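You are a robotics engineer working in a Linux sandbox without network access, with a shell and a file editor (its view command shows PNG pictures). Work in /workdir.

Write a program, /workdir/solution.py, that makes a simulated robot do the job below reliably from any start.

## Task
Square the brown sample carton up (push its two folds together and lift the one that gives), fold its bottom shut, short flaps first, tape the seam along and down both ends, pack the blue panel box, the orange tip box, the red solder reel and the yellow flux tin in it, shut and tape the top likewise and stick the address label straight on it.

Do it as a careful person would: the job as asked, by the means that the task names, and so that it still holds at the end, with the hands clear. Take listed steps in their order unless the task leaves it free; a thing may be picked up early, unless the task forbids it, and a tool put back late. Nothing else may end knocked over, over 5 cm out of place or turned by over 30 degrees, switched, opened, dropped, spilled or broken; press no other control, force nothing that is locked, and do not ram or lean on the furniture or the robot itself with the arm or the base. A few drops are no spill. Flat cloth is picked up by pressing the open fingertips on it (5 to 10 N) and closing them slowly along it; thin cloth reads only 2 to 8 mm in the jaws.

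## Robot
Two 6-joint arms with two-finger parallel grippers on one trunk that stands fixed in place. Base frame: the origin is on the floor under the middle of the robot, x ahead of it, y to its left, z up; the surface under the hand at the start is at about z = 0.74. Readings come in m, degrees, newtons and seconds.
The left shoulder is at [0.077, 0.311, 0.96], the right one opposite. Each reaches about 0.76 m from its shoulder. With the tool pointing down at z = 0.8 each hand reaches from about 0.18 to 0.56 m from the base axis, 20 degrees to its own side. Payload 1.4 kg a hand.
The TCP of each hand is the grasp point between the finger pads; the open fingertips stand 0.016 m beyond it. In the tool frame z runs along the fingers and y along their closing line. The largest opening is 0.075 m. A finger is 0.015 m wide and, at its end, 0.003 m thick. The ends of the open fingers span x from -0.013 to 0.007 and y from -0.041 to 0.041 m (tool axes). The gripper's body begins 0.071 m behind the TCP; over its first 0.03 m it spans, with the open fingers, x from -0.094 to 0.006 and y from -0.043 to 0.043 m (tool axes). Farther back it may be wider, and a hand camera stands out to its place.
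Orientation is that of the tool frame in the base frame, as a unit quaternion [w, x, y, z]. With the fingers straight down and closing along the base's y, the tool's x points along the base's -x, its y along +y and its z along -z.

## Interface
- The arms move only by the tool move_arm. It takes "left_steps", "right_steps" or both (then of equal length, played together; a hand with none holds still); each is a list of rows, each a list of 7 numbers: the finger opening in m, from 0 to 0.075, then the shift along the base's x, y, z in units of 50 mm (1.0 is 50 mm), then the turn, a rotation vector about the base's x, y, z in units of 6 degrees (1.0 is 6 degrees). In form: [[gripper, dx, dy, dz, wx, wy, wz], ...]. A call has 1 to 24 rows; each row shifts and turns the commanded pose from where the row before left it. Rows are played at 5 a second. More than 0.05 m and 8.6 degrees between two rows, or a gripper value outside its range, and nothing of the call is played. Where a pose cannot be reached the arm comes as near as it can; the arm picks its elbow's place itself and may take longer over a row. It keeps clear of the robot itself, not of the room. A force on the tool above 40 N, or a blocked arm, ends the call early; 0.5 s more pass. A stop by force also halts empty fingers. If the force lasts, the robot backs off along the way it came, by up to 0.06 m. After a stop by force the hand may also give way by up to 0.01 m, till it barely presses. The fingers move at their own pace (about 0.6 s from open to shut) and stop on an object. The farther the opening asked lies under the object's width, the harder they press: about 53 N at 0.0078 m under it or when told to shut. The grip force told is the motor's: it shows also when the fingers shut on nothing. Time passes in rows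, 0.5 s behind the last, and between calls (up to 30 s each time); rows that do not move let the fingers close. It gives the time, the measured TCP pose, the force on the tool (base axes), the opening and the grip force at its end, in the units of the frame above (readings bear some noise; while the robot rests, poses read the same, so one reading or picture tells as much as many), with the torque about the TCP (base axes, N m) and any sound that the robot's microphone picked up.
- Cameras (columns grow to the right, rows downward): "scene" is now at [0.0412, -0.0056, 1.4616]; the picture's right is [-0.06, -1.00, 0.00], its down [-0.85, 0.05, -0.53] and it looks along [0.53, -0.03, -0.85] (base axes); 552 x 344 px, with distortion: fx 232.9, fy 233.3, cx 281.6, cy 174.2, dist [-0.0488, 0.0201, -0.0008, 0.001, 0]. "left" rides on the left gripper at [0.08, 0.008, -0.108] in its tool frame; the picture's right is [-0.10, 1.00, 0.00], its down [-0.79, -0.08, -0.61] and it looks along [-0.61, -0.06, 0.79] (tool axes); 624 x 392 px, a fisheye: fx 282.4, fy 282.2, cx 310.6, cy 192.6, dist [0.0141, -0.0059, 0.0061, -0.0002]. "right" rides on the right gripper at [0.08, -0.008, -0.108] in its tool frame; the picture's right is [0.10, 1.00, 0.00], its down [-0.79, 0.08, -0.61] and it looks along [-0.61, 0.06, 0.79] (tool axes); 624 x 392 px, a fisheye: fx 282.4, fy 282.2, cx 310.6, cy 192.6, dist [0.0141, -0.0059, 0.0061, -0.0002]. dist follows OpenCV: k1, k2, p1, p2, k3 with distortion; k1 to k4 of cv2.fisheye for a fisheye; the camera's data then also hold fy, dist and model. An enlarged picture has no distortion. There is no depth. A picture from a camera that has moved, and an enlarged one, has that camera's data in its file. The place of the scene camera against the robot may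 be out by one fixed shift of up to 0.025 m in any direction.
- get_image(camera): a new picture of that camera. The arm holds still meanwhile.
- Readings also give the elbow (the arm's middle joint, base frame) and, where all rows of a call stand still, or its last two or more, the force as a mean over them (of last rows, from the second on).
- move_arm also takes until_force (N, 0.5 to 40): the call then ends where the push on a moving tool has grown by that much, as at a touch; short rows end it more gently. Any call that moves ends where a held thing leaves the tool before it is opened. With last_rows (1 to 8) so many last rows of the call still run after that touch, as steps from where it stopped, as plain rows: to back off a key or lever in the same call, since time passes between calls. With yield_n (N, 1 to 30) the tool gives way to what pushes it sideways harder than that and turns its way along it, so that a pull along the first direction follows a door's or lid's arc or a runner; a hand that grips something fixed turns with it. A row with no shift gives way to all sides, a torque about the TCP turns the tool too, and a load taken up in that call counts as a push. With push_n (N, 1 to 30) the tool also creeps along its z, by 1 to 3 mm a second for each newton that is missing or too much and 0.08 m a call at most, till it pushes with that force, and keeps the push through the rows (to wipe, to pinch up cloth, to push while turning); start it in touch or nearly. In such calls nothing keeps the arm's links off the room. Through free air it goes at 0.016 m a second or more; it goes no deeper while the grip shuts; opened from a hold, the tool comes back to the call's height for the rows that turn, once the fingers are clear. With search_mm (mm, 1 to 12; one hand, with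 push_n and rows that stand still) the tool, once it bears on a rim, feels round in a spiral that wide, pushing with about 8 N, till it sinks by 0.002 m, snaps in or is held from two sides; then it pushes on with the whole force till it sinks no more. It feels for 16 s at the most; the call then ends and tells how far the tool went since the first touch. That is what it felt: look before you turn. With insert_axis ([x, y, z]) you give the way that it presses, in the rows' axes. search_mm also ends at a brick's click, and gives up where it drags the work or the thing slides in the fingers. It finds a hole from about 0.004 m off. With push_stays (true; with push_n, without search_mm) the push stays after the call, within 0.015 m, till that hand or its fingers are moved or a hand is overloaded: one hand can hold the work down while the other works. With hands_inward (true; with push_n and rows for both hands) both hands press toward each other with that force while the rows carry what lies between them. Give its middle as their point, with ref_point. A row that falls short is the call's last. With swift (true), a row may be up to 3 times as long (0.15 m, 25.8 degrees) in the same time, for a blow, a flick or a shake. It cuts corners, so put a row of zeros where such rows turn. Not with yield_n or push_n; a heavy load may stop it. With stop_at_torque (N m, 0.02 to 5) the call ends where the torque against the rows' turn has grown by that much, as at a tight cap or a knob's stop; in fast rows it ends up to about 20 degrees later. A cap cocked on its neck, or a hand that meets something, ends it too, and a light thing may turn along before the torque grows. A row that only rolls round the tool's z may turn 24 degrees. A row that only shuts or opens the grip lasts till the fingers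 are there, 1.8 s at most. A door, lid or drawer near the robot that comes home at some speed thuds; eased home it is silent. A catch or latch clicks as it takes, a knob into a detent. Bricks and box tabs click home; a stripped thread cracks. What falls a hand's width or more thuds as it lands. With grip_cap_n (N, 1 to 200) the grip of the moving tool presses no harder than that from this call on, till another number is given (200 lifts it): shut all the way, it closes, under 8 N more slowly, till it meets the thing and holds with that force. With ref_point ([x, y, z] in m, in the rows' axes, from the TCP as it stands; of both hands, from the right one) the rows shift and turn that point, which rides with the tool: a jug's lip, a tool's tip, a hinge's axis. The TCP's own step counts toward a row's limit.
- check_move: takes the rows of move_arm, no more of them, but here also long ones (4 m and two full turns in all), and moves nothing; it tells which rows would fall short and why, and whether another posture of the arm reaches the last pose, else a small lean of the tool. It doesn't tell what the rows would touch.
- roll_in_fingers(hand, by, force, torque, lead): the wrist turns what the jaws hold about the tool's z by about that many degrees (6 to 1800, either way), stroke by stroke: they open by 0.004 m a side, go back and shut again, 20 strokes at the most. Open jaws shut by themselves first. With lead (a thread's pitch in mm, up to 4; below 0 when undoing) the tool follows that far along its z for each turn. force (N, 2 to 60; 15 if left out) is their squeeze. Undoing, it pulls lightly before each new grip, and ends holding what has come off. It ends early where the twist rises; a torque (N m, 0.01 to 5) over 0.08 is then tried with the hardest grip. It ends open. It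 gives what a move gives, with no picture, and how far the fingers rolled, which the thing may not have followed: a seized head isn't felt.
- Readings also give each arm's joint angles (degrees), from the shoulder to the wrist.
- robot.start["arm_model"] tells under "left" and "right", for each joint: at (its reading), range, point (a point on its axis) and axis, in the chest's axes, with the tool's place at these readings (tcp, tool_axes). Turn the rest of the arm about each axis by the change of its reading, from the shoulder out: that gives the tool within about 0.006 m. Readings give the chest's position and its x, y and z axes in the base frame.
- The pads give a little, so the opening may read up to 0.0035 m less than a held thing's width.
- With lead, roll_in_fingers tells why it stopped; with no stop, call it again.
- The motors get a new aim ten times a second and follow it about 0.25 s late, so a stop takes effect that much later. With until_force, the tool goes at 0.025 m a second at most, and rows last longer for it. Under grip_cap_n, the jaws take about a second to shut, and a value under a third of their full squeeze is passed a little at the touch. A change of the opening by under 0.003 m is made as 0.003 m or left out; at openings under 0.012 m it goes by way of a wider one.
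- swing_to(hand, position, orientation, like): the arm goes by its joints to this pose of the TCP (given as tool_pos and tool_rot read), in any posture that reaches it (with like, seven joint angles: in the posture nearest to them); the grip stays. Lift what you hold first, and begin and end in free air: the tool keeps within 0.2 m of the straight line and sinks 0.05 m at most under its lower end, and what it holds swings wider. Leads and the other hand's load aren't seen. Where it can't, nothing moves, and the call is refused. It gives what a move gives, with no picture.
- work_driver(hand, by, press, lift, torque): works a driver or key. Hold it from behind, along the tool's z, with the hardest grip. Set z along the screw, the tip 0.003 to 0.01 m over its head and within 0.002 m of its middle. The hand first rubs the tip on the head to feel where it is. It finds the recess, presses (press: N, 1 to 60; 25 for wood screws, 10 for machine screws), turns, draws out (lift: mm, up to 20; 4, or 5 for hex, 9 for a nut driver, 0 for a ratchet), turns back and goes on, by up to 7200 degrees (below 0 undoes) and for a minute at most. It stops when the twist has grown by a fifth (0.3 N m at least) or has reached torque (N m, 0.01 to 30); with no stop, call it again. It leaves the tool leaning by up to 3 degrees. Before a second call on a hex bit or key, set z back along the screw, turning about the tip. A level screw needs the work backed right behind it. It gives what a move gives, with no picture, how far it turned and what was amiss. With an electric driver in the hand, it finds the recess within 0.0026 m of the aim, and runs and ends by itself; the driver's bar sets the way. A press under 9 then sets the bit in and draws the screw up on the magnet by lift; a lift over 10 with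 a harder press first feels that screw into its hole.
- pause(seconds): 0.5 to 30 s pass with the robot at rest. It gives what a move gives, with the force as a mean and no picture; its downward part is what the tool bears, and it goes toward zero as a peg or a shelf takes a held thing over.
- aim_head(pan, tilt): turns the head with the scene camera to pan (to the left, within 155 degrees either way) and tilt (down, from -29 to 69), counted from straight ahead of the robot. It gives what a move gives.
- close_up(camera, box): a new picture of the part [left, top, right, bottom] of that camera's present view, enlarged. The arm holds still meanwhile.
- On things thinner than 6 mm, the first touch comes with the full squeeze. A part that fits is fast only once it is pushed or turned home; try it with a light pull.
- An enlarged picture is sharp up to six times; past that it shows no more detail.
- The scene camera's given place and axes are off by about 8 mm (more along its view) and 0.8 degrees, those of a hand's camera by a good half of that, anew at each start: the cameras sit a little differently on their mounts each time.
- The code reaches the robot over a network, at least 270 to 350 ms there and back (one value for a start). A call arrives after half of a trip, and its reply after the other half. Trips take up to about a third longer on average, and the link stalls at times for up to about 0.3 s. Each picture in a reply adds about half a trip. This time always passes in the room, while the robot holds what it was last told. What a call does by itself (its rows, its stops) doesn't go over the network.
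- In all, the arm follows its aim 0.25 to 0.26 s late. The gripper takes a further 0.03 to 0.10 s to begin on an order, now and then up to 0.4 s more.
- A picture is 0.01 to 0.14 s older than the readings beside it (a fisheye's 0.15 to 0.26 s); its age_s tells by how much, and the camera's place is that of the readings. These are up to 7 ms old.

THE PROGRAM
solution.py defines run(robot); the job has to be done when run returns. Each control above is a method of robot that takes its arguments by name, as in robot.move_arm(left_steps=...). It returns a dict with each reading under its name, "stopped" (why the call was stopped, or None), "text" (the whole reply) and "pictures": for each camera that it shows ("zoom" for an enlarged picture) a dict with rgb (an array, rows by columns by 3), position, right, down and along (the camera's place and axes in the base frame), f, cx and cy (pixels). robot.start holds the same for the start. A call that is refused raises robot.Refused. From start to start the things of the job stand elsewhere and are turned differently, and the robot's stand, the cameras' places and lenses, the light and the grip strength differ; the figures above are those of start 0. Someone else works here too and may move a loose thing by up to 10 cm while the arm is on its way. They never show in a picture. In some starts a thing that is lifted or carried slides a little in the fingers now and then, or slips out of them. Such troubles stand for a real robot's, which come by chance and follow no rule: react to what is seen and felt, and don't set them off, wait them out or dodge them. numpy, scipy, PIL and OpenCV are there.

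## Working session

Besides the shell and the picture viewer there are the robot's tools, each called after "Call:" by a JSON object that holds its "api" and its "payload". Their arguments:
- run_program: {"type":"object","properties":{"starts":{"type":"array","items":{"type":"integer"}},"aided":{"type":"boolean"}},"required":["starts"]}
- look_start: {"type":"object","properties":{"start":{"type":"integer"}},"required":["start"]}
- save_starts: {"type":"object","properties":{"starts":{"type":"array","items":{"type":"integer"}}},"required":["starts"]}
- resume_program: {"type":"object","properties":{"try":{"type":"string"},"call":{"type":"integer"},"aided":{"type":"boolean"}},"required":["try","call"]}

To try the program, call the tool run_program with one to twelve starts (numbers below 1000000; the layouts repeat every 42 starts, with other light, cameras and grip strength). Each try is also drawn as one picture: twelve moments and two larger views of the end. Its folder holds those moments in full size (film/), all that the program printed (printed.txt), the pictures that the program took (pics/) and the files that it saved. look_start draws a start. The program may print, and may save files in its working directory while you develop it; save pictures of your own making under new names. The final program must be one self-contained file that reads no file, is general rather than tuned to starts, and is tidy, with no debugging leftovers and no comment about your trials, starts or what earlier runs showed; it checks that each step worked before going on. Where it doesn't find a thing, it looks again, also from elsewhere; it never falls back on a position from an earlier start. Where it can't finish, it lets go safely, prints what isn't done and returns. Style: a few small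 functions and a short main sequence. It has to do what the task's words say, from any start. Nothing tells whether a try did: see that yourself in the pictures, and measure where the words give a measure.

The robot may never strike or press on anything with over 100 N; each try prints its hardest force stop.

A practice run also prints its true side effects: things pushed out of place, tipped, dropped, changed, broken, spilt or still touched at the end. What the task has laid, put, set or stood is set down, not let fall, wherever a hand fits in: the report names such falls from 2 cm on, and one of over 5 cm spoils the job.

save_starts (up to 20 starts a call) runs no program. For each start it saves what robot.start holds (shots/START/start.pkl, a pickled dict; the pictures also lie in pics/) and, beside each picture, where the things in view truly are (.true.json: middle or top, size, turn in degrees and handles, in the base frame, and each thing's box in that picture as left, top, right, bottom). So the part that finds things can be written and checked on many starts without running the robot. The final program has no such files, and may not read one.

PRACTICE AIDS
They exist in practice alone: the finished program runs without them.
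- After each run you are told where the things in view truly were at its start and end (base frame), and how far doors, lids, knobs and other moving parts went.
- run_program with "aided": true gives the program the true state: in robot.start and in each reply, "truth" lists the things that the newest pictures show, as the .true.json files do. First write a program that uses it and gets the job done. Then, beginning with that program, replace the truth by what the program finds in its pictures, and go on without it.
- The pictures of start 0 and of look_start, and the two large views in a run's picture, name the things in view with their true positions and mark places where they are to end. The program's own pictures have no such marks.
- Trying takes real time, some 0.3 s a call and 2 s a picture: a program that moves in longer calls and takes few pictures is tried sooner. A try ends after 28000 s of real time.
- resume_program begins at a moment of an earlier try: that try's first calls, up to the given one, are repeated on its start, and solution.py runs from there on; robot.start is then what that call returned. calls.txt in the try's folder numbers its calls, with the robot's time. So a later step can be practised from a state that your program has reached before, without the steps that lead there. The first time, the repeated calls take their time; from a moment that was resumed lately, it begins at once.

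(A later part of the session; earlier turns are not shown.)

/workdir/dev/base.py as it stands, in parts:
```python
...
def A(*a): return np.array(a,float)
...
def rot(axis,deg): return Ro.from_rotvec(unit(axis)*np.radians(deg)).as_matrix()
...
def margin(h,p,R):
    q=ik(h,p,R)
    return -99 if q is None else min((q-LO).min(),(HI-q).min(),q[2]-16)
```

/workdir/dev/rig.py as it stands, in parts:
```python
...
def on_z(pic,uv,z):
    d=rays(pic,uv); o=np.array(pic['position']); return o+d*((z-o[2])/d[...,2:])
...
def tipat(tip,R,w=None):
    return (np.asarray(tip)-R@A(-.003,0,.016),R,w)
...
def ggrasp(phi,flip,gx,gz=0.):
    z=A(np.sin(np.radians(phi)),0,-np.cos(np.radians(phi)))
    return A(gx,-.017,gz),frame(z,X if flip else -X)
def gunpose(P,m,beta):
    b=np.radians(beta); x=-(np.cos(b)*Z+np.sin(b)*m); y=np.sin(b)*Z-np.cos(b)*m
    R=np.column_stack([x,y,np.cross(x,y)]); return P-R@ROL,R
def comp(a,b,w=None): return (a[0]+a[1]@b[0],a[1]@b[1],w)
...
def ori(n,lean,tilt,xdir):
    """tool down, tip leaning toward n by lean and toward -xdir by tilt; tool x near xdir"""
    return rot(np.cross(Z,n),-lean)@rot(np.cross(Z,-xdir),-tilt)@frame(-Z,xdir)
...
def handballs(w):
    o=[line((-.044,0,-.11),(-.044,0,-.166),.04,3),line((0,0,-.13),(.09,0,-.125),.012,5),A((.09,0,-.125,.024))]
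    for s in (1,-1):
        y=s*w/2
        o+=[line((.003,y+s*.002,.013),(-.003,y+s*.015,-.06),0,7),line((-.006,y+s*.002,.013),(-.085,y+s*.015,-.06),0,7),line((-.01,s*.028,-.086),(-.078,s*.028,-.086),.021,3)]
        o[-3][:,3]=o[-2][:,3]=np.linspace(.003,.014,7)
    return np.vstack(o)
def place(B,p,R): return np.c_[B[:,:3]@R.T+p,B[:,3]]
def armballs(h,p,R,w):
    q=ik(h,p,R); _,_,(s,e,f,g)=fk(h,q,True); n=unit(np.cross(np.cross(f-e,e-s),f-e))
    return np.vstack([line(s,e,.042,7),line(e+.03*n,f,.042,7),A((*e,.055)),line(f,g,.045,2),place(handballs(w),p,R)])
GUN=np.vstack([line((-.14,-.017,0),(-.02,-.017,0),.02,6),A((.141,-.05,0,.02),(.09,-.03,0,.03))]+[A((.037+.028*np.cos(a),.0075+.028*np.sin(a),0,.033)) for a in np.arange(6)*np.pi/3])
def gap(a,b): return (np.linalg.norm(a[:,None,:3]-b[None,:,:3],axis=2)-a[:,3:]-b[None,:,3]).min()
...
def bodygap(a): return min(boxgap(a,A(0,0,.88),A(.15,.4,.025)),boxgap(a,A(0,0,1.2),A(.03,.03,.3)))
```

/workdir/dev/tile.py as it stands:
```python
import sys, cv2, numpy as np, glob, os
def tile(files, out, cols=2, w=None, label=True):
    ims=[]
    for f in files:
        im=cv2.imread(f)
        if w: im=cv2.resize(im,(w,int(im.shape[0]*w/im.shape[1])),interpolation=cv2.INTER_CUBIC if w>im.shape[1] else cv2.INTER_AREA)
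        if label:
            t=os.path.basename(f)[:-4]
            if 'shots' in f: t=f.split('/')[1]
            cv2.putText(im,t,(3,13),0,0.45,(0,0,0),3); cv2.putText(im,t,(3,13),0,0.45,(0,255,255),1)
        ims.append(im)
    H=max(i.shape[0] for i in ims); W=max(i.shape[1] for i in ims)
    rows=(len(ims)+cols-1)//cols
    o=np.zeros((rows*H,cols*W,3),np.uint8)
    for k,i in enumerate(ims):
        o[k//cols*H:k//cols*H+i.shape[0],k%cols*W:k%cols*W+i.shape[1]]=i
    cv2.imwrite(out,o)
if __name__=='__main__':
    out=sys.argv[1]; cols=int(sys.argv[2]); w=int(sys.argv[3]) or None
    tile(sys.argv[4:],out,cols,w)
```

View /workdir/view/a.png

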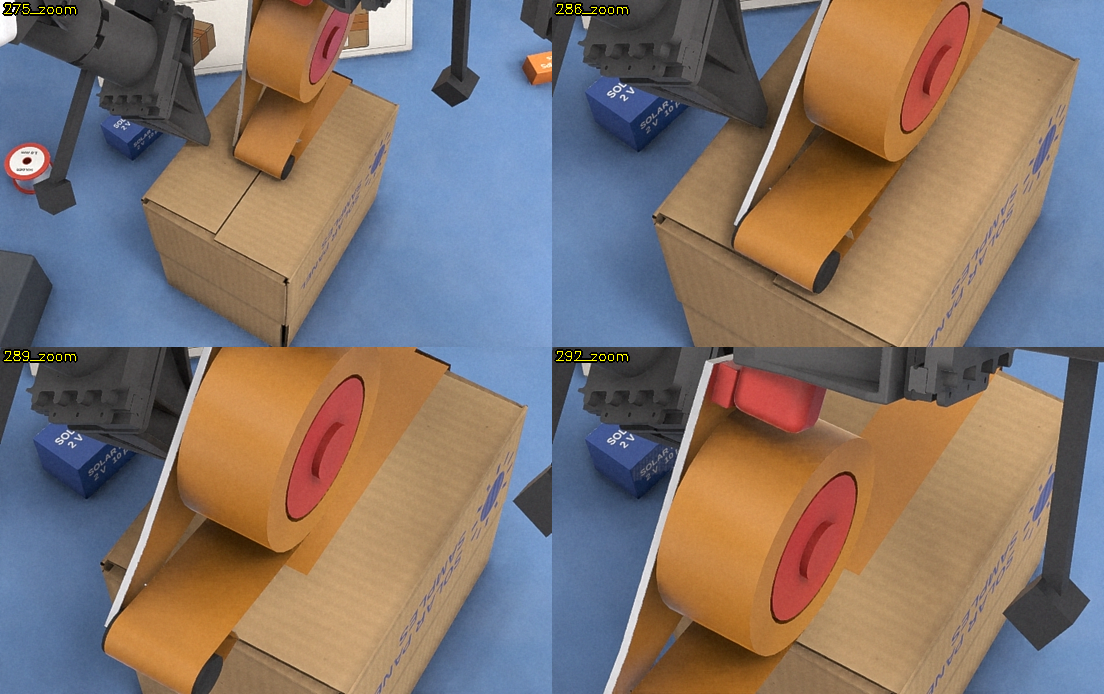

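```bash
cd /workdir; cat dev/s2.py; cat dev/lay.py; python3 dev/lay.py 2>&1 | head -50; cat shots/0/pics/000_scene.true.json | head -c 3000
```

```text
exec(open('/workdir/dev/base.py').read()); exec(open('/workdir/dev/rig.py').read())
import sys
BL=float(sys.argv[1])
def score(c,psi,k,why=False):
    m=rot(Z,psi)@X; u=-m; v=np.cross(Z,u); o=dict(q=99,body=9,arm=9,lq=99)
    for zt in (.9145,.845):
        top=A(*c,zt); L=tipat(top+.058*v,ori(-v,32,25,-u),0); L1=holdp(c,u,zt,90)
        o['lq']=min(o['lq'],margin('left',*L[:2]),margin('left',*L1[:2]))
        if o['lq']<-50: return None
        LB=armballs('left',*L)
        for s,z,b in [(-.15,-.05,0),(-.1225,.012,0),(0,.012,0),(.06,.012,20),(.11,.012,30),(.124,-.01,42),(.124,-.03,BL),(.124,-.055,BL),(.15,-.055,BL)]:
            G=gunpose(top+s*m+z*Z,m,b); p,R,_=comp(G,k); o['q']=min(o['q'],margin('right',p,R))
            if o['q']<-50: return None
            B=np.vstack([armballs('right',p,R,.022)[7:],place(GUN,*G)]); o['body']=min(o['body'],bodygap(B))
            if s>0: o['arm']=min(o['arm'],gap(B,LB))
    return o
for phi,gx in ((10,-.05),(-10,-.06),(30,-.05),(10,-.09)):
    k=ggrasp(phi,1,gx,-.004); print('grasp',phi,gx)
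    for cx in (.40,.44,.48):
        res=[]
        for cy in (.04,0,-.04,-.08):
            best=[]
            for psi in range(100,181,10):
                o=score((cx,cy),psi,k)
                if o: best.append((round(min(o['q']*2,o['lq']*2,o['body']*1000,o['arm']*1000)),psi,round(o['q']),round(o['lq']),round(o['body']*1000),round(o['arm']*1000)))
            res.append(max(best) if best else None)
        print(' ',cx,res)
import json,sys,pickle,numpy as np,cv2
sys.path.insert(0,'dev')
from base import *
def truth(s):
    o={}
    for c in ('left','right','scene'):
        try: d=json.load(open(f'shots/{s}/pics/000_{c}.true.json'))
        except: continue
        for t in (d if isinstance(d,list) else d['things']): o[t['name'].replace('brown sample carton','C')]=t
    return o
if __name__=='__main__':
    S=380; tiles=[]
    for s in range(20):
        T=truth(s); im=np.full((int(.85*S),int(1.3*S)//1,3),255,np.uint8)
        px=lambda p:(int((.65-p[1])*S),int((.85-p[0])*S))
        for x in np.arange(0,.9,.1): cv2.line(im,px((x,.65)),px((x,-.65)),(225,225,225))
        for y in np.arange(-.6,.7,.1): cv2.line(im,px((0,y)),px((.85,y)),(225,225,225) if abs(y)>.01 else (150,150,150))
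        def rect(c,yaw,x0,x1,y0,y1,col):
            R=rot(Z,yaw); P=[A(*c)+R@A(x,y,0) for x,y in((x0,y0),(x1,y0),(x1,y1),(x0,y1))]
            cv2.polylines(im,[np.array([px(p) for p in P])],True,col,2)
        for n,col in (('blue panel box',(255,0,0)),('orange tip box',(0,140,255)),('red solder reel',(0,0,255)),('yellow flux tin',(0,200,200)),('label feeder',(0,0,0)),('address label',(150,150,150))):
            if n in T: t=T[n]; a,b=t['size'][:2]; rect(t['centre'],t['yaw'],-a/2,a/2,-b/2,b/2,col)
        if 'C' in T: t=T['C']; rect(t['centre'],t['yaw'],-.11,.26,-.123,.123,(40,100,150))
        if 'red tape gun' in T:
            t=T['red tape gun']; rect(t['centre'],t['yaw'],-.1535,-.025,-.028,-.006,(0,0,200)); R=rot(Z,t['yaw'])
            cv2.circle(im,px(A(*t['centre'])+R@A(.037,.0075,0)),int(.055*S),(0,100,200),2); cv2.circle(im,px(A(*t['centre'])+R@A(.141,-.05,0)),5,(0,0,0),2)
            x=t['centre'][0]-.2; cv2.line(im,px((x,.65)),px((x,-.65)),(200,120,0))
        for y in(.3,-.3): cv2.circle(im,px((.06,y)),4,(0,0,0),-1)
        cv2.putText(im,str(s),(5,20),0,.6,(0,0,0),2); cv2.rectangle(im,(0,0),(im.shape[1]-1,im.shape[0]-1),(0,0,0)); tiles.append(im)
    cv2.imwrite('view/a.png',np.vstack([np.hstack(tiles[i:i+4]) for i in range(0,20,4)]))
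{"time_s": 0.0, "things": [{"name": "brown sample carton", "centre": [0.383, 0.045, 0.742], "size": [0.22, 0.096, 0.004], "yaw": -84.0, "tilt": 0, "foot_top_z": [0.74, 0.743]}, {"name": "blue panel box", "centre": [0.605, 0.133, 0.759], "size": [0.08, 0.046, 0.038], "yaw": -42.0, "tilt": 0, "foot_top_z": [0.74, 0.778], "box": [223, 136, 247, 162]}, {"name": "brown sample carton inside", "top": [0.341, 0.041, 0.818], "size": [0.208, 0.138], "yaw": -84.0}, {"name": "orange tip box", "centre": [0.675, -0.425, 0.752], "size": [0.1, 0.032, 0.024], "yaw": 100.0, "tilt": 0, "foot_top_z": [0.74, 0.764], "box": [361, 122, 389, 136]}, {"name": "red solder reel", "centre": [0.546, 0.259, 0.756], "size": [0.052, 0.052, 0.032], "yaw": 84.0, "tilt": 0, "foot_top_z": [0.74, 0.772], "box": [191, 156, 209, 172]}, {"name": "yellow flux tin", "centre": [0.498, -0.507, 0.755], "size": [0.048, 0.048, 0.03], "yaw": 174.0, "tilt": 0, "foot_top_z": [0.74, 0.77], "box": [402, 157, 419, 172]}, {"name": "address label", "centre": [0.324, 0.3, 0.815], "size": [0.062, 0.1, 0.0], "yaw": -103.0, "tilt": 0, "foot_top_z": [0.814, 0.816], "box": [154, 199, 187, 235]}, {"name": "label feeder", "centre": [0.356, 0.293, 0.777], "size": [0.12, 0.118, 0.075], "yaw": -103.0, "tilt": 0, "foot_top_z": [0.74, 0.815], "box": [150, 187, 207, 234]}, {"name": "red tape gun", "centre": [0.419, -0.306, 0.769], "size": [0.307, 0.125, 0.058], "yaw": 10.0, "tilt": 0, "foot_top_z": [0.74, 0.798], "handles": [[0.33, -0.339, 0.769]], "box": [340, 142, 394, 228]}, {"name": "brown sample carton right bottom flap", "centre": [0.32, -0.148, 0.744], "handles": [[0.288, -0.127, 0.744]], "moves": "turns", "axis": [-0.1, 0.99, -0.03], "pivot": [0.358, -0.144, 0.744], "now": -0.0, "shut_open": [90.0, 0.0]}, {"name": "brown sample carton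 back bottom flap", "centre": [0.313, -0.113, 0.751], "handles": [[0.287, -0.152, 0.751]], "moves": "turns", "axis": [0.1, -0.99, 0.0], "pivot": [0.351, -0.109, 0.751], "now": 0.0, "shut_open": [90.0, 0.0], "box": [275, 204, 346, 237]}, {"name": "brown sample carton right wall", "centre": [0.402, -0.139, 0.744], "moves": "turns", "axis": [-0.99, -0.1, 0.0], "pivot": [0.394, -0.064, 0.743], "now": 2.0, "shut_open": [90.0, 0.0]}]}
```

View /workdir/view/a.png

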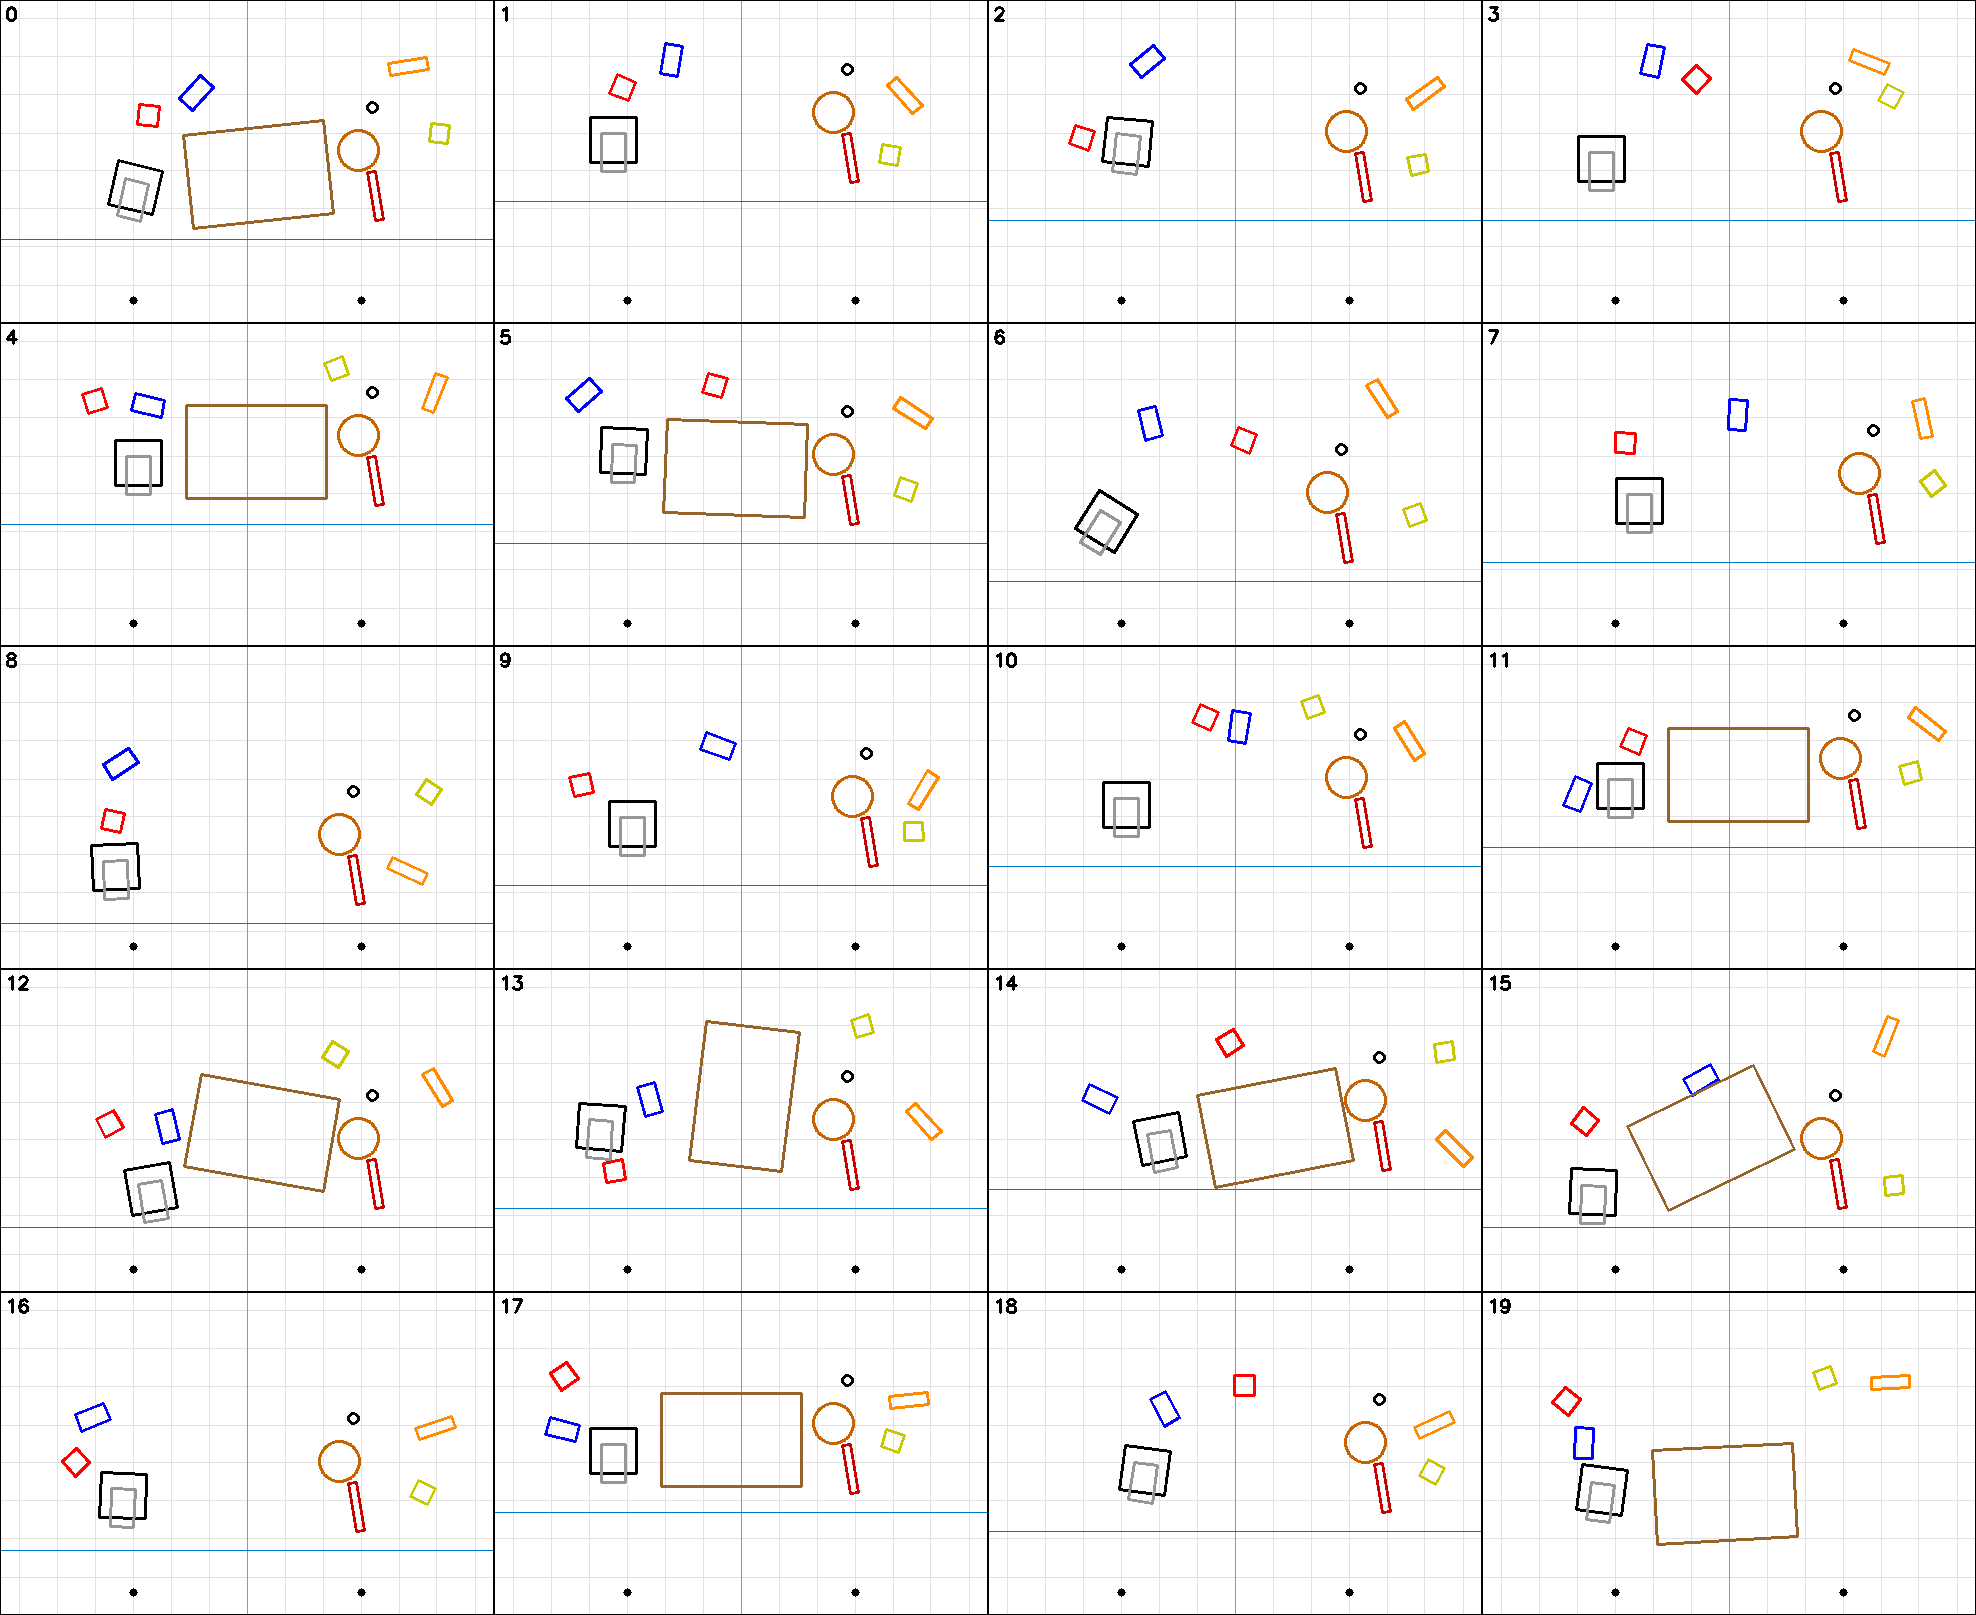

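```bash
cd /workdir; cat > dev/s3.py <<'E'
exec(open('/workdir/dev/base.py').read()); exec(open('/workdir/dev/rig.py').read())
import sys
BL=float(sys.argv[1])
def score(c,psi,k):
    m=rot(Z,psi)@X; u=-m; v=np.cross(Z,u); o=dict(q=99,body=9,arm=9,low=9,arm1=9)
    for zt in (.9145,.845):
        top=A(*c,zt)
        Ls=[tipat(top+s*m+y*v,ori(-v,a,b,-u),0) for s,y in((-.03,.03),(-.06,.0)) for a,b in((0,20),(15,30),(25,10),(-15,20))]
        Ls=[armballs('left',*L) for L in Ls if margin('left',*L[:2])>8]
        if not Ls: return None
        gs=np.full(len(Ls),9.)
        for s,z,b in [(-.15,-.05,0),(-.1225,.012,0),(0,.012,0),(.06,.012,40),(.10,.012,BL),(.124,-.01,BL),(.124,-.05,BL),(.14,-.05,BL)]:
            G=gunpose(top+s*m+z*Z,m,b); p,R,_=comp(G,k); o['q']=min(o['q'],margin('right',p,R))
            if o['q']<-50: return None
            B=np.vstack([armballs('right',p,R,.022)[7:],place(GUN,*G)]); o['body']=min(o['body'],bodygap(B))
            if b==BL:
                gs=np.minimum(gs,[gap(B,L) for L in Ls]); far=B[B[:,1]>.2]
                if len(far): o['low']=min(o['low'],(far[:,2]-far[:,3]).min()-.815)
        o['arm']=min(o['arm'],gs.max())
    return o
for phi,gx in ((10,-.045),(-10,-.06),(-20,-.07),(-30,-.085),(-40,-.10)):
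    k=ggrasp(phi,1,gx,-.004); print('grasp',phi,gx,'hand-roll gap',round(gap(place(handballs(.022),*k),GUN[8:]),3))
    for cx in (.36,.40,.44,.48):
        res=[]
        for cy in (.04,0,-.04,-.08):
            best=[]
            for psi in range(80,151,10):
                o=score((cx,cy),psi,k)
                if o: best.append((round(min(o['q']*2,o['body']*1000,o['arm']*1000)),psi,round(o['q']),round(o['body']*1000),round(o['arm']*1000),round(o['low']*1000)))
            res.append(max(best) if best else None)
        print(' ',cx,res)
E
time python3 dev/s3.py 80
```

```text
grasp 10 -0.045 hand-roll gap 0.015
  0.36 [(-66, 150, 9, -66, 17, 22), (-66, 150, 2, -66, 49, 41), (-67, 150, -5, -67, 60, 9000), (-63, 100, 6, -63, -38, 1)]
  0.4 [(-66, 150, 7, -66, -2, 22), (-66, 150, 0, -66, 30, 41), (-66, 150, -8, -66, 53, 9000), (-32, 100, 10, -32, -27, 1)]
  0.44 [(-65, 150, 6, -65, -15, 22), (-65, 150, -1, -65, 13, 41), (-45, 110, 19, -45, -35, 1), (-66, 150, -19, -66, 13, 9000)]
  0.48 [(-65, 150, 6, -65, -6, 22), (-53, 120, 28, -53, -53, 0), (-65, 150, -10, -65, 10, 9000), (-65, 150, -19, -65, 10, 9000)]
grasp -10 -0.06 hand-roll gap 0.026
  0.36 [(-55, 130, 5, -55, -45, -5), (-55, 130, 3, -55, -30, -2), (-55, 130, 1, -55, -41, 10), (-32, 90, -6, -32, 8, -2)]
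  0.4 [(-55, 150, -6, -55, -2, 23), (-55, 150, -15, -55, 30, 41), (-40, 100, 0, -40, -10, -2), (-10, 90, 1, -10, 4, -2)]
  0.44 [(-55, 150, -6, -55, -15, 23), (-47, 110, 5, -47, -20, -5), (-19, 100, 2, -19, 3, -2), (-55, 140, -18, -55, 10, 9000)]
  0.48 [(-49, 120, 13, -49, -24, -21), (-24, 110, 9, -24, -15, -5), (-55, 150, -23, -55, 10, 9000), (-67, 150, -33, -55, 10, 9000)]
grasp -20 -0.07 hand-roll gap 0.026
  0.36 [(-54, 130, -15, -54, -44, -5), (-54, 130, -18, -54, -29, 3), (-54, 140, -19, -54, 10, 37), (-54, 130, -24, -54, -13, 35)]
  0.4 [(-53, 150, -11, -53, -2, 25), (-53, 150, -19, -53, 30, 41), (-50, 100, -25, -37, -2, -3), (-52, 100, -26, -36, -11, -3)]
  0.44 [(-53, 150, -11, -53, -15, 25), (-42, 110, -14, -42, -8, -5), (-39, 100, -20, -12, 4, -3), (-53, 140, -23, -53, 10, 9000)]
  0.48 [(-41, 120, -3, -41, -10, -21), (-18, 110, -9, -18, -7, -5), (-53, 140, -13, -53, -11, 37), (-75, 150, -38, -53, 10, 9000)]
grasp -30 -0.085 hand-roll gap 0.002
  0.36 [(-58, 150, -24, -58, 17, 22), (-59, 150, -29, -59, 49, 41), (-67, 150, -33, -61, 60, 9000), (-78, 140, -39, -59, 13, 9000)]
  0.4 [(-58, 150, -18, -58, -2, 22), (-58, 150, -22, -58, 30, 41), (-58, 140, -28, -58, -1, 37), (-64, 140, -32, -58, 13, 9000)]
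  0.44 [(-55, 110, -27, -41, 3, -21), (-58, 150, -22, -58, 13, 41), (-58, 140, -22, -58, -3, 37), (-58, 140, -26, -58, 10, 9000)]
  0.48 [(-34, 120, -17, -32, 2, -21), (-38, 120, -19, -32, -8, -3), (-58, 150, -29, -58, 10, 9000), (-79, 150, -40, -58, 10, 9000)]
grasp -40 -0.1 hand-roll gap -0.023
  0.36 [(-69, 150, -35, -62, 17, 24), (-78, 150, -39, -62, 49, 40), (-87, 150, -43, -62, 60, 9000), (-95, 150, -48, -62, 60, 9000)]
  0.4 [(-62, 150, -28, -62, -2, 24), (-65, 150, -33, -62, 30, 40), (-73, 150, -36, -62, 53, 9000), (-85, 140, -42, -62, 13, 9000)]
  0.44 [(-62, 150, -22, -62, -15, 24), (-62, 150, -27, -62, 13, 40), (-64, 140, -32, -62, -3, 34), (-70, 140, -35, -62, 10, 9000)]
  0.48 [(-46, 130, -23, -42, -29, -5), (-52, 130, -26, -43, -26, -2), (-57, 140, -25, -57, -11, 34), (-81, 150, -40, -63, 10, 9000)]
real	0m11.022s
user	0m10.964s
sys	0m0.047s
```

```bash
cd /workdir; python3 dev/tile.py view/a.png 3 552 $(for s in 1 2 3 6 8 9 12 13 14 15 18 19; do echo shots/$s/pics/000_scene.png; done); cat dev/e12.py; cat runs/015_start0/solution.py | sed -n '/^def run/,$p'; cat dev/e20.py
```

```text
def run(robot):
    g=Rig(robot)
    u=-Y; v=X; P=A(.37,-.05,.86)
    c=A(.345,-.062,.74); H=c+.11*u+.002*Z-.01*v
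    peek(g,'off',P)
    c,u,v=stand(g); c=c-.036*v+.0785*Z
    g.go(**path2([both(c+.12*Z,u,.16,0),both(c,u,.14,0)]))
    u2=-Y; e=A(.39,-.02,.9)
    L=[both(c,u,.113,0),both(c,u,.113,4),both(A(c[0],c[1],.90),u,.113,4),both(A(c[0]+.02,c[1],.925),u,.113,4),both(A(c[0]+.05,c[1],.94),u,.113,4)]
    L+=[both(A(c[0]+.05,c[1],.94)*(1-t)+t*(e+.03*Z),unit(u*(1-t)+t*u2),.113,4) for t in (.33,.66,1)]+[both(e,u2,.113,4)]
    g.go(**path2(L),step=.008,turn=3); peek(g,'set',P,.2)
    g.go(**path2([both(e,u2,.113,0),both(e,u2,.15,0),both(e+.13*Z,u2,.17,0)]),step=.008); peek(g,'off',P,.2)
    c,u,v=stand(g); log(c,u); g.mem['c']=c,u
    R=rot(u,15)@frame(-Z,-v)
    g.go(left=[tipat(c-.112*u+.27*Z,R,.04),tipat(c-.112*u+.20*Z,R,.04)]); g.grip('left',0)
    g.go(left=loaded('left',tipat(c-.112*u+.20*Z,R,0),-8*Z+2*u)); peek(g,'pinched',P,.2)
    def fl(a,M,r=.06,lean=15):
        n=-u; t=np.radians(a); R=rot(np.cross(Z,n),-lean)@rot(u,20)@frame(-Z,-v); nn=np.cos(t)*n-np.sin(t)*Z
        return loaded('right',tipat(c+.1685*Z-.112*n+r*(np.sin(t)*n+np.cos(t)*Z)-.005*nn-.005*v,R,0),nn*M/r)
    g.go(right=[fl(-25,0),fl(-5,0)])
    for a,M in ((10,.1),(25,.15),(45,.15),(70,.15),(90,.15),(115,.15),(140,.15),(150,.2),(110,.05),(90,0),(50,0)):
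        g.go(right=fl(a,M,.06 if a<100 else .05),step=.008); peek(g,'a%d'%a,P,.2); log('   tip',(tipof(g,'right')-A(*g.truth['C right bottom flap']['pivot']))@np.array([u,v,Z]).T,'F',g.force('right')@np.array([u,v,Z]).T)
def run(robot):
    g=Rig(robot); g.scene=SCENE; g.n=40
    c=A(.348,-.001,.74); u=-Y; v=X
    RL=lambda t: rot(v,-t)@frame(-Z,-v)
    RR=lambda t: rot(v,t)@frame(-Z,-v)
    L=c-.125*u-.01*v; Rr=c+.275*u-.01*v; tl=28; tr=22
    L=L+Z*(.0006-.001)+.02*u; Rr=Rr+Z*(.0025+.002)-.022*u
    g.cmd={'left':loaded('left',tipat(L,RL(tl),0),25*u-Z),'right':loaded('right',tipat(Rr,RR(tr),0),-25*u)}
    g.st()
    for th,F in ((2,25),(5,25),(9,22),(15,15),(25,9),(40,5),(55,4)):
        t=np.radians(th); d=.15*((np.cos(t)-1)*u+np.sin(t)*Z)
        g.go(left=loaded('left',tipat(L,RL(tl)),F*u-Z*1),right=loaded('right',tipat(Rr+d,RR(tr+th/3)),-F*u),step=.004); peek(g,'th%d'%th)
def run(robot):
    g=Rig(robot); P=A(.43,-.03,.88); zh=.9125
    c,u,v=(A(.388,-.023,.74),-Y,X)
    pin=lambda c,u,z,w: tipat(c+.0765*np.cross(Z,u)+z*Z,ori(np.cross(Z,u),0,42,-u),w)
    g.go(right=(A(.3,-.3,1.06),rot(Y,-30)@DOWN,0),left=[pin(c,u,.29,.04),pin(c,u,.222,.04)]); g.grip('left',0)
    c2=A(.45,-.03,.74)
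    g.go(left=[pin(c+(c2-c)*t*t,rot(Z,57*t)@u,.222,0) for t in np.linspace(0,1,6)],step=.01,turn=3)
    g.grip('left',.04); u=rot(Z,57)@u; g.go(left=pin(c2,u,.29,.04)); peek(g,'turned',P,.17)
    c,u,v=stand(g); g.mem['c']=c,u
    def Lf(a,r=.06,off=0,dz=0):
        o={}; t=np.radians(a)
        for h,s in SIDE.items():
            n=-s*v; nn=np.cos(t)*n-np.sin(t)*Z; e=np.sin(t)*n+np.cos(t)*Z
            R=ori(n,22+min(a,90)/9,35,-u) if h=='left' else ori(n,30+min(a,90)/9,-15,u)
            o[h]=tipat(A(*c[:2],zh+dz)-.0765*n+r*e-(.005+off)*nn,R,0)
        return o
    g.go(**path2([Lf(0,off=.025,dz=.05),Lf(0,off=.025),Lf(0)]),step=.015)
    servo(g,[Lf(a,.06 if a<70 else .055) for a in (0,10,20,30,40,50,60,70,80,90)],verbose=False,fresh=True); peek(g,'fold',P,.17)
    g.call('pause',seconds=10)
    g.go(**path2([Lf(a,off=.012) for a in (80,55,30)]+[Lf(0,off=.025,dz=.05)]),step=.012); peek(g,'out',P,.17)
    c,u,v=stand(g) if 'C left wall' in g.truth and 'C right wall' in g.truth else (c,u,v); g.mem['c']=c,u
    getgun(g); k=g.mem['k']; m=-u; top=A(*c[:2],zh+.002)+.005*v
    jmove(g,'right',gunway(k,top+.19*u+.03*Z,m,0)[:3],turn=5)
    g.go(left=[holdp(c,u,zh,45,dz=.08),holdp(c,u,zh,45,dz=.01)])
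    servo(g,[{'left':holdp(c,u,zh,a)} for a in (45,55,65,75,85)]+[{'left':(*holdp(c,u,zh,90),TIP,-5*Z)}],fresh=True,cap=20,verbose=False); peek(g,'held',P,.2)
    W=lambda s,z,F=0*Z,b=0: {'right':gunway(k,top+s*m+z*Z,m,b,F)}
    servo(g,[W(-.17,-.02),W(-.14,-.05),W(-.13,-.05)],verbose=False)
    servo(g,[W(-.124,z,4*m) for z in (-.05,-.035,-.02,-.005)]+[W(-.12,.009,3*m-3*Z)]+[W(s,.0125,-6*Z) for s in (-.105,-.08,-.05,-.02,.01)],verbose=False); peek(g,'along',P,.2); gt(g)
    g.go(left=holdp(c,u,zh,90,dz=.005),step=.01); g.go(left=holdp(c,u,zh,90,dz=.04,s=-.10))
    H=lambda s,y,dz: tipat(top+s*m+y*v+dz*Z,ori(-v,32,30,-u),0)
    g.go(left=[H(.09,.07,.04),H(.02,.056,.04),H(.02,.054,.012)]); g.mem['bias'].pop('left')
    servo(g,[{'left':H(.02,.054,.008)},{'left':(*H(.02,.054,.002),TIP,-4*Z)},{'left':(*H(.02,.054,.002),TIP,-14*Z)}],verbose=False); peek(g,'hold2',P,.17)
    servo(g,[W(s,.0125,-6*Z,b) for s,b in ((.03,8),(.05,16),(.075,25),(.095,33),(.11,40))]); peek(g,'end',P,.17); gt(g)
    servo(g,[W(.11+.0125*np.sin(t),.0125*np.cos(t),-5*(Z*np.cos(t)+m*np.sin(t)),45) for t in np.radians([20,40,60,85])]); peek(g,'corner',P,.17)
    servo(g,[W(.124,z,-6*m,50) for z in (-.015,-.03,-.045,-.055)]); peek(g,'down',P,.17); gt(g)
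```

View /workdir/view/a.png

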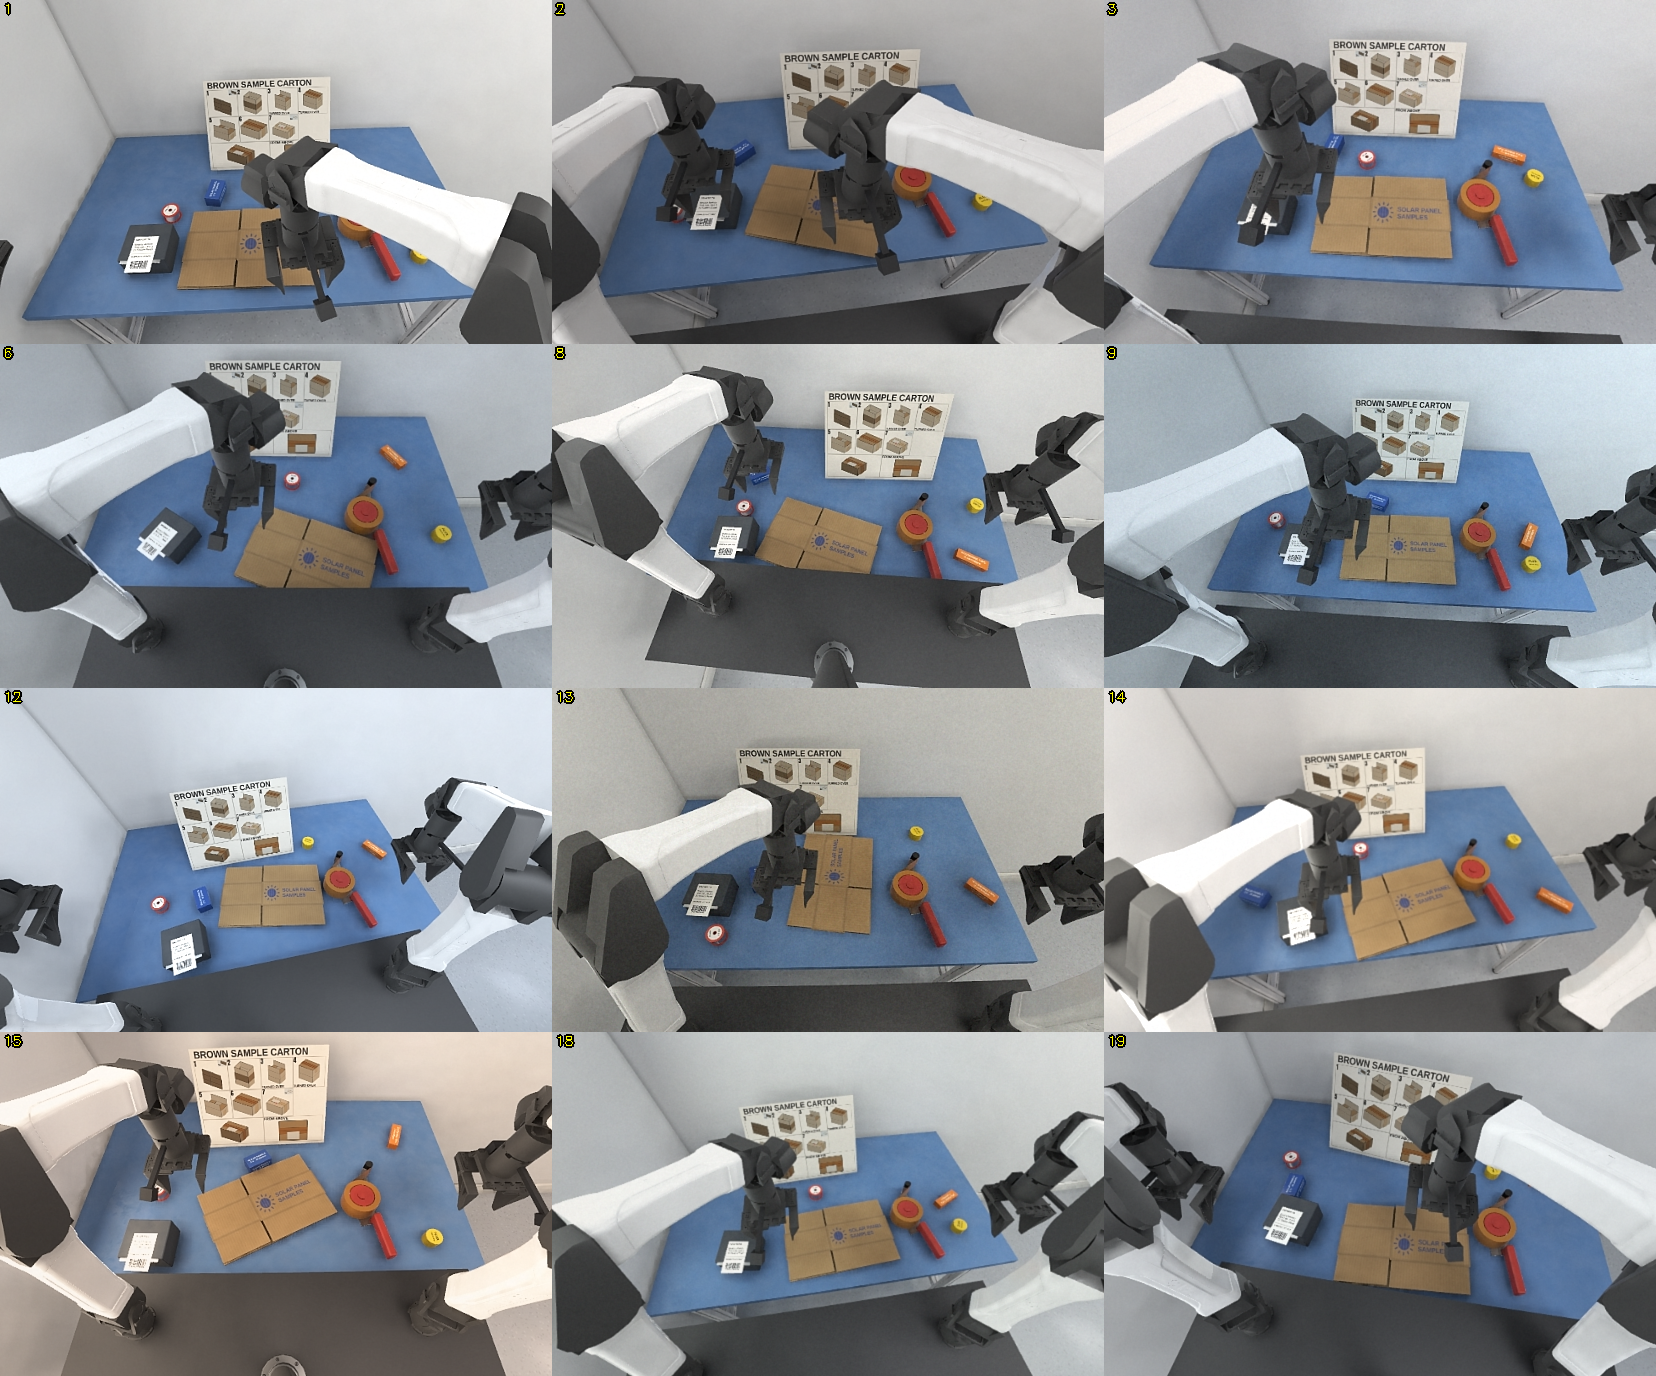

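```bash
cd /workdir; cat > dev/c1.py <<'E'
exec(open('/workdir/dev/base.py').read()); exec(open('/workdir/dev/rig.py').read())
import json
for s in range(20):
    st=pickle.load(open(f'shots/{s}/start.pkl','rb')); pic=st['pictures']['scene']
    T=json.load(open(f'shots/{s}/pics/000_scene.true.json'))['things']; o=[]
    for t in T:
        if t['name'] in('yellow flux tin','red solder reel','orange tip box','blue panel box') and 'box' in t:
            b=t['box']; P=on_z(pic,[(b[0]+b[2])/2,(b[1]+b[3])/2],t['centre'][2]); o.append(str(np.round((P-t['centre'])[:2]*1000).astype(int)))
    print(s,np.array(pic['position']),'f %.0f'%pic['f'],st['head pan, tilt'],st['chest position'],' '.join(o), np.round(st['left_tool_pos'],2),np.round(st['right_tool_pos'],2))
E
python3 dev/c1.py; python3 -c "
import pickle; st=pickle.load(open('/workdir/shots/3/start.pkl','rb')); print(st.keys()); print({k:v for k,v in st['pictures']['scene'].items() if k!='rgb'})"; cat runs/041_start0/pics/318_zoom.json
```

```text
0 [ 0.0412 -0.0056  1.4616] f 233 [-3.6, 58.2] [-0.0001, -0.0001, 0.96] [-4  4] [-1 -6] [-4  5] [-7 -6] [0.26 0.46 0.98] [ 0.26 -0.46  0.99]
1 [ 0.0611 -0.0046  1.4851] f 300 [-2.5, 44.4] [-0.0002, 0.0001, 0.9599] [32  1] [30 -2] [25 -7] [0.23 0.49 1.01] [ 0.27 -0.04  0.98]
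2 [ 0.0454 -0.0095  1.466 ] f 277 [-5.9, 55.4] [0.0001, -0.0001, 0.96] [-41   0] [-46  -5] [-29  -3] [0.37 0.21 0.96] [ 0.26 -0.08  1.  ]
3 [0.0484 0.0045 1.4687] f 282 [2.7, 53.7] [-0.0001, 0.0003, 0.9599] [-5  7] [-15  -9] [-15   8] [-18  -8] [0.29 0.16 1.02] [ 0.27 -0.45  0.95]
4 [ 0.0502 -0.0126  1.4716] f 277 [-7.4, 52.0] [-0.0001, -0.0001, 0.96] [  2 -11] [  8 -29] [ -1 -12] [  8 -21] [0.25 0.48 1.01] [ 0.28 -0.45  0.95]
5 [0.0326 0.006  1.4541] f 238 [4.4, 63.3] [-0.0, 0.0001, 0.9601] [-12  12] [-5 24] [-10  17] [ 1 20] [0.25 0.48 1.02] [ 0.35 -0.5   0.95]
6 [0.0347 0.0013 1.4557] f 254 [0.9, 62.2] [0.0, -0.0001, 0.96] [ 9 -4] [ 5 -2] [10 -8] [0.26 0.09 1.01] [ 0.25 -0.48  0.95]
7 [0.053  0.0034 1.4741] f 223 [2.0, 50.5] [0.0001, 0.0, 0.9599] [ 0 -5] [-2 -6] [-1  3] [-3 -3] [0.32 0.1  0.98] [ 0.3  -0.56  0.96]
8 [0.0344 0.0072 1.4557] f 224 [5.1, 62.2] [-0.0001, 0.0, 0.96] [29 16] [32  1] [27 11] [36  3] [0.32 0.22 0.98] [ 0.3  -0.4   0.95]
9 [0.0445 0.0051 1.4647] f 230 [3.2, 56.1] [-0.0001, 0.0001, 0.9599] [8 7] [ 2 -5] [ 4 20] [ 0 -7] [0.25 0.11 1.02] [ 0.27 -0.46  0.95]
10 [ 0.0457 -0.0091  1.4663] f 257 [-5.7, 55.2] [-0.0001, 0.0002, 0.96] [28  3] [29 -5] [29  3] [31 -1] [0.35 0.18 0.96] [ 0.26 -0.46  0.95]
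11 [ 0.0478 -0.0053  1.4682] f 223 [-3.2, 54.0] [0.0001, -0.0001, 0.9601] [30 24] [32 13] [25  5] [0.26 0.47 1.01] [ 0.32 -0.1   0.96]
12 [ 0.0457 -0.0183  1.4677] f 218 [-11.3, 54.3] [-0.0, -0.0002, 0.9599] [  5 -18] [  1 -12] [  5 -17] [ -2 -16] [0.25 0.48 1.02] [ 0.27 -0.45  0.95]
13 [ 0.049  -0.0011  1.4693] f 254 [-0.6, 53.3] [0.0001, 0.0, 0.9599] [ 1 20] [ 9 -8] [1 5] [16 -5] [0.32 0.1  0.96] [ 0.26 -0.47  0.95]
14 [ 0.0495 -0.0124  1.4707] f 257 [-7.4, 52.5] [-0.0, -0.0001, 0.96] [ 1 -6] [ -5 -22] [  0 -15] [ -2 -23] [0.32 0.08 0.96] [ 0.29 -0.57  0.96]
15 [ 0.0365 -0.0017  1.4572] f 262 [-1.2, 61.1] [-0.0002, 0.0001, 0.9601] [39 -5] [ 33 -12] [33 -8] [ 29 -10] [0.33 0.22 0.96] [ 0.28 -0.44  0.95]
16 [0.0338 0.0008 1.4551] f 247 [0.6, 62.7] [-0.0001, -0.0, 0.96] [-16  22] [-16 -22] [-9 -4] [-18 -22] [0.29 0.17 1.01] [ 0.29 -0.43  0.95]
17 [ 0.053  -0.0175  1.4758] f 225 [-10.0, 49.5] [0.0001, 0.0001, 0.9602] [  8 -13] [  4 -19] [  7 -18] [  7 -22] [0.23 0.5  1.  ] [ 0.29 -0.42  0.95]
18 [ 0.0463 -0.0141  1.4676] f 226 [-8.7, 54.4] [-0.0001, -0.0001, 0.9599] [ 16 -16] [24 -4] [ 13 -15] [0.32 0.1  0.96] [ 0.23 -0.49  0.98]
19 [0.0375 0.0127 1.459 ] f 262 [8.7, 59.9] [0.0, 0.0, 0.96] [17  0] [12 -3] [  0 -13] [0.22 0.51 0.95] [ 0.27 -0.05  0.99]
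dict_keys(['stopped', 'text', 't', 'left_tool_pos', 'left_tool_rot', 'left_ft_force', 'left_wrist_torque', 'left_gripper_width', 'left_grip_force', 'left_joint angles', 'left_elbow', 'right_tool_pos', 'right_tool_rot', 'right_ft_force', 'right_wrist_torque', 'right_gripper_width', 'right_grip_force', 'right_joint angles', 'right_elbow', 'chest position', 'chest axes', 'head pan, tilt', 'pictures', 'arm_model'])
{'position': array([0.0484, 0.0045, 1.4687]), 'right': array([ 0.0473, -0.9989,  0.    ]), 'down': array([-0.8045, -0.0381, -0.5927]), 'along': array([ 0.592 ,  0.0281, -0.8054]), 'f': 281.7, 'cx': 281.6, 'cy': 174.2, 'fy': 282.1, 'dist': array([-0.0488,  0.0201, -0.0008,  0.001 ,  0.    ]), 'model': 'radial', 'age_s': 0.017}
{"position": [0.041, -0.0055, 1.4616], "right": [-0.0631, -0.998, 0.0], "down": [-0.8478, 0.0536, -0.5276], "along": [0.5265, -0.0333, -0.8495], "f": 1437.6, "cx": 401.2, "cy": 93.7, "age_s": 0.02}
```

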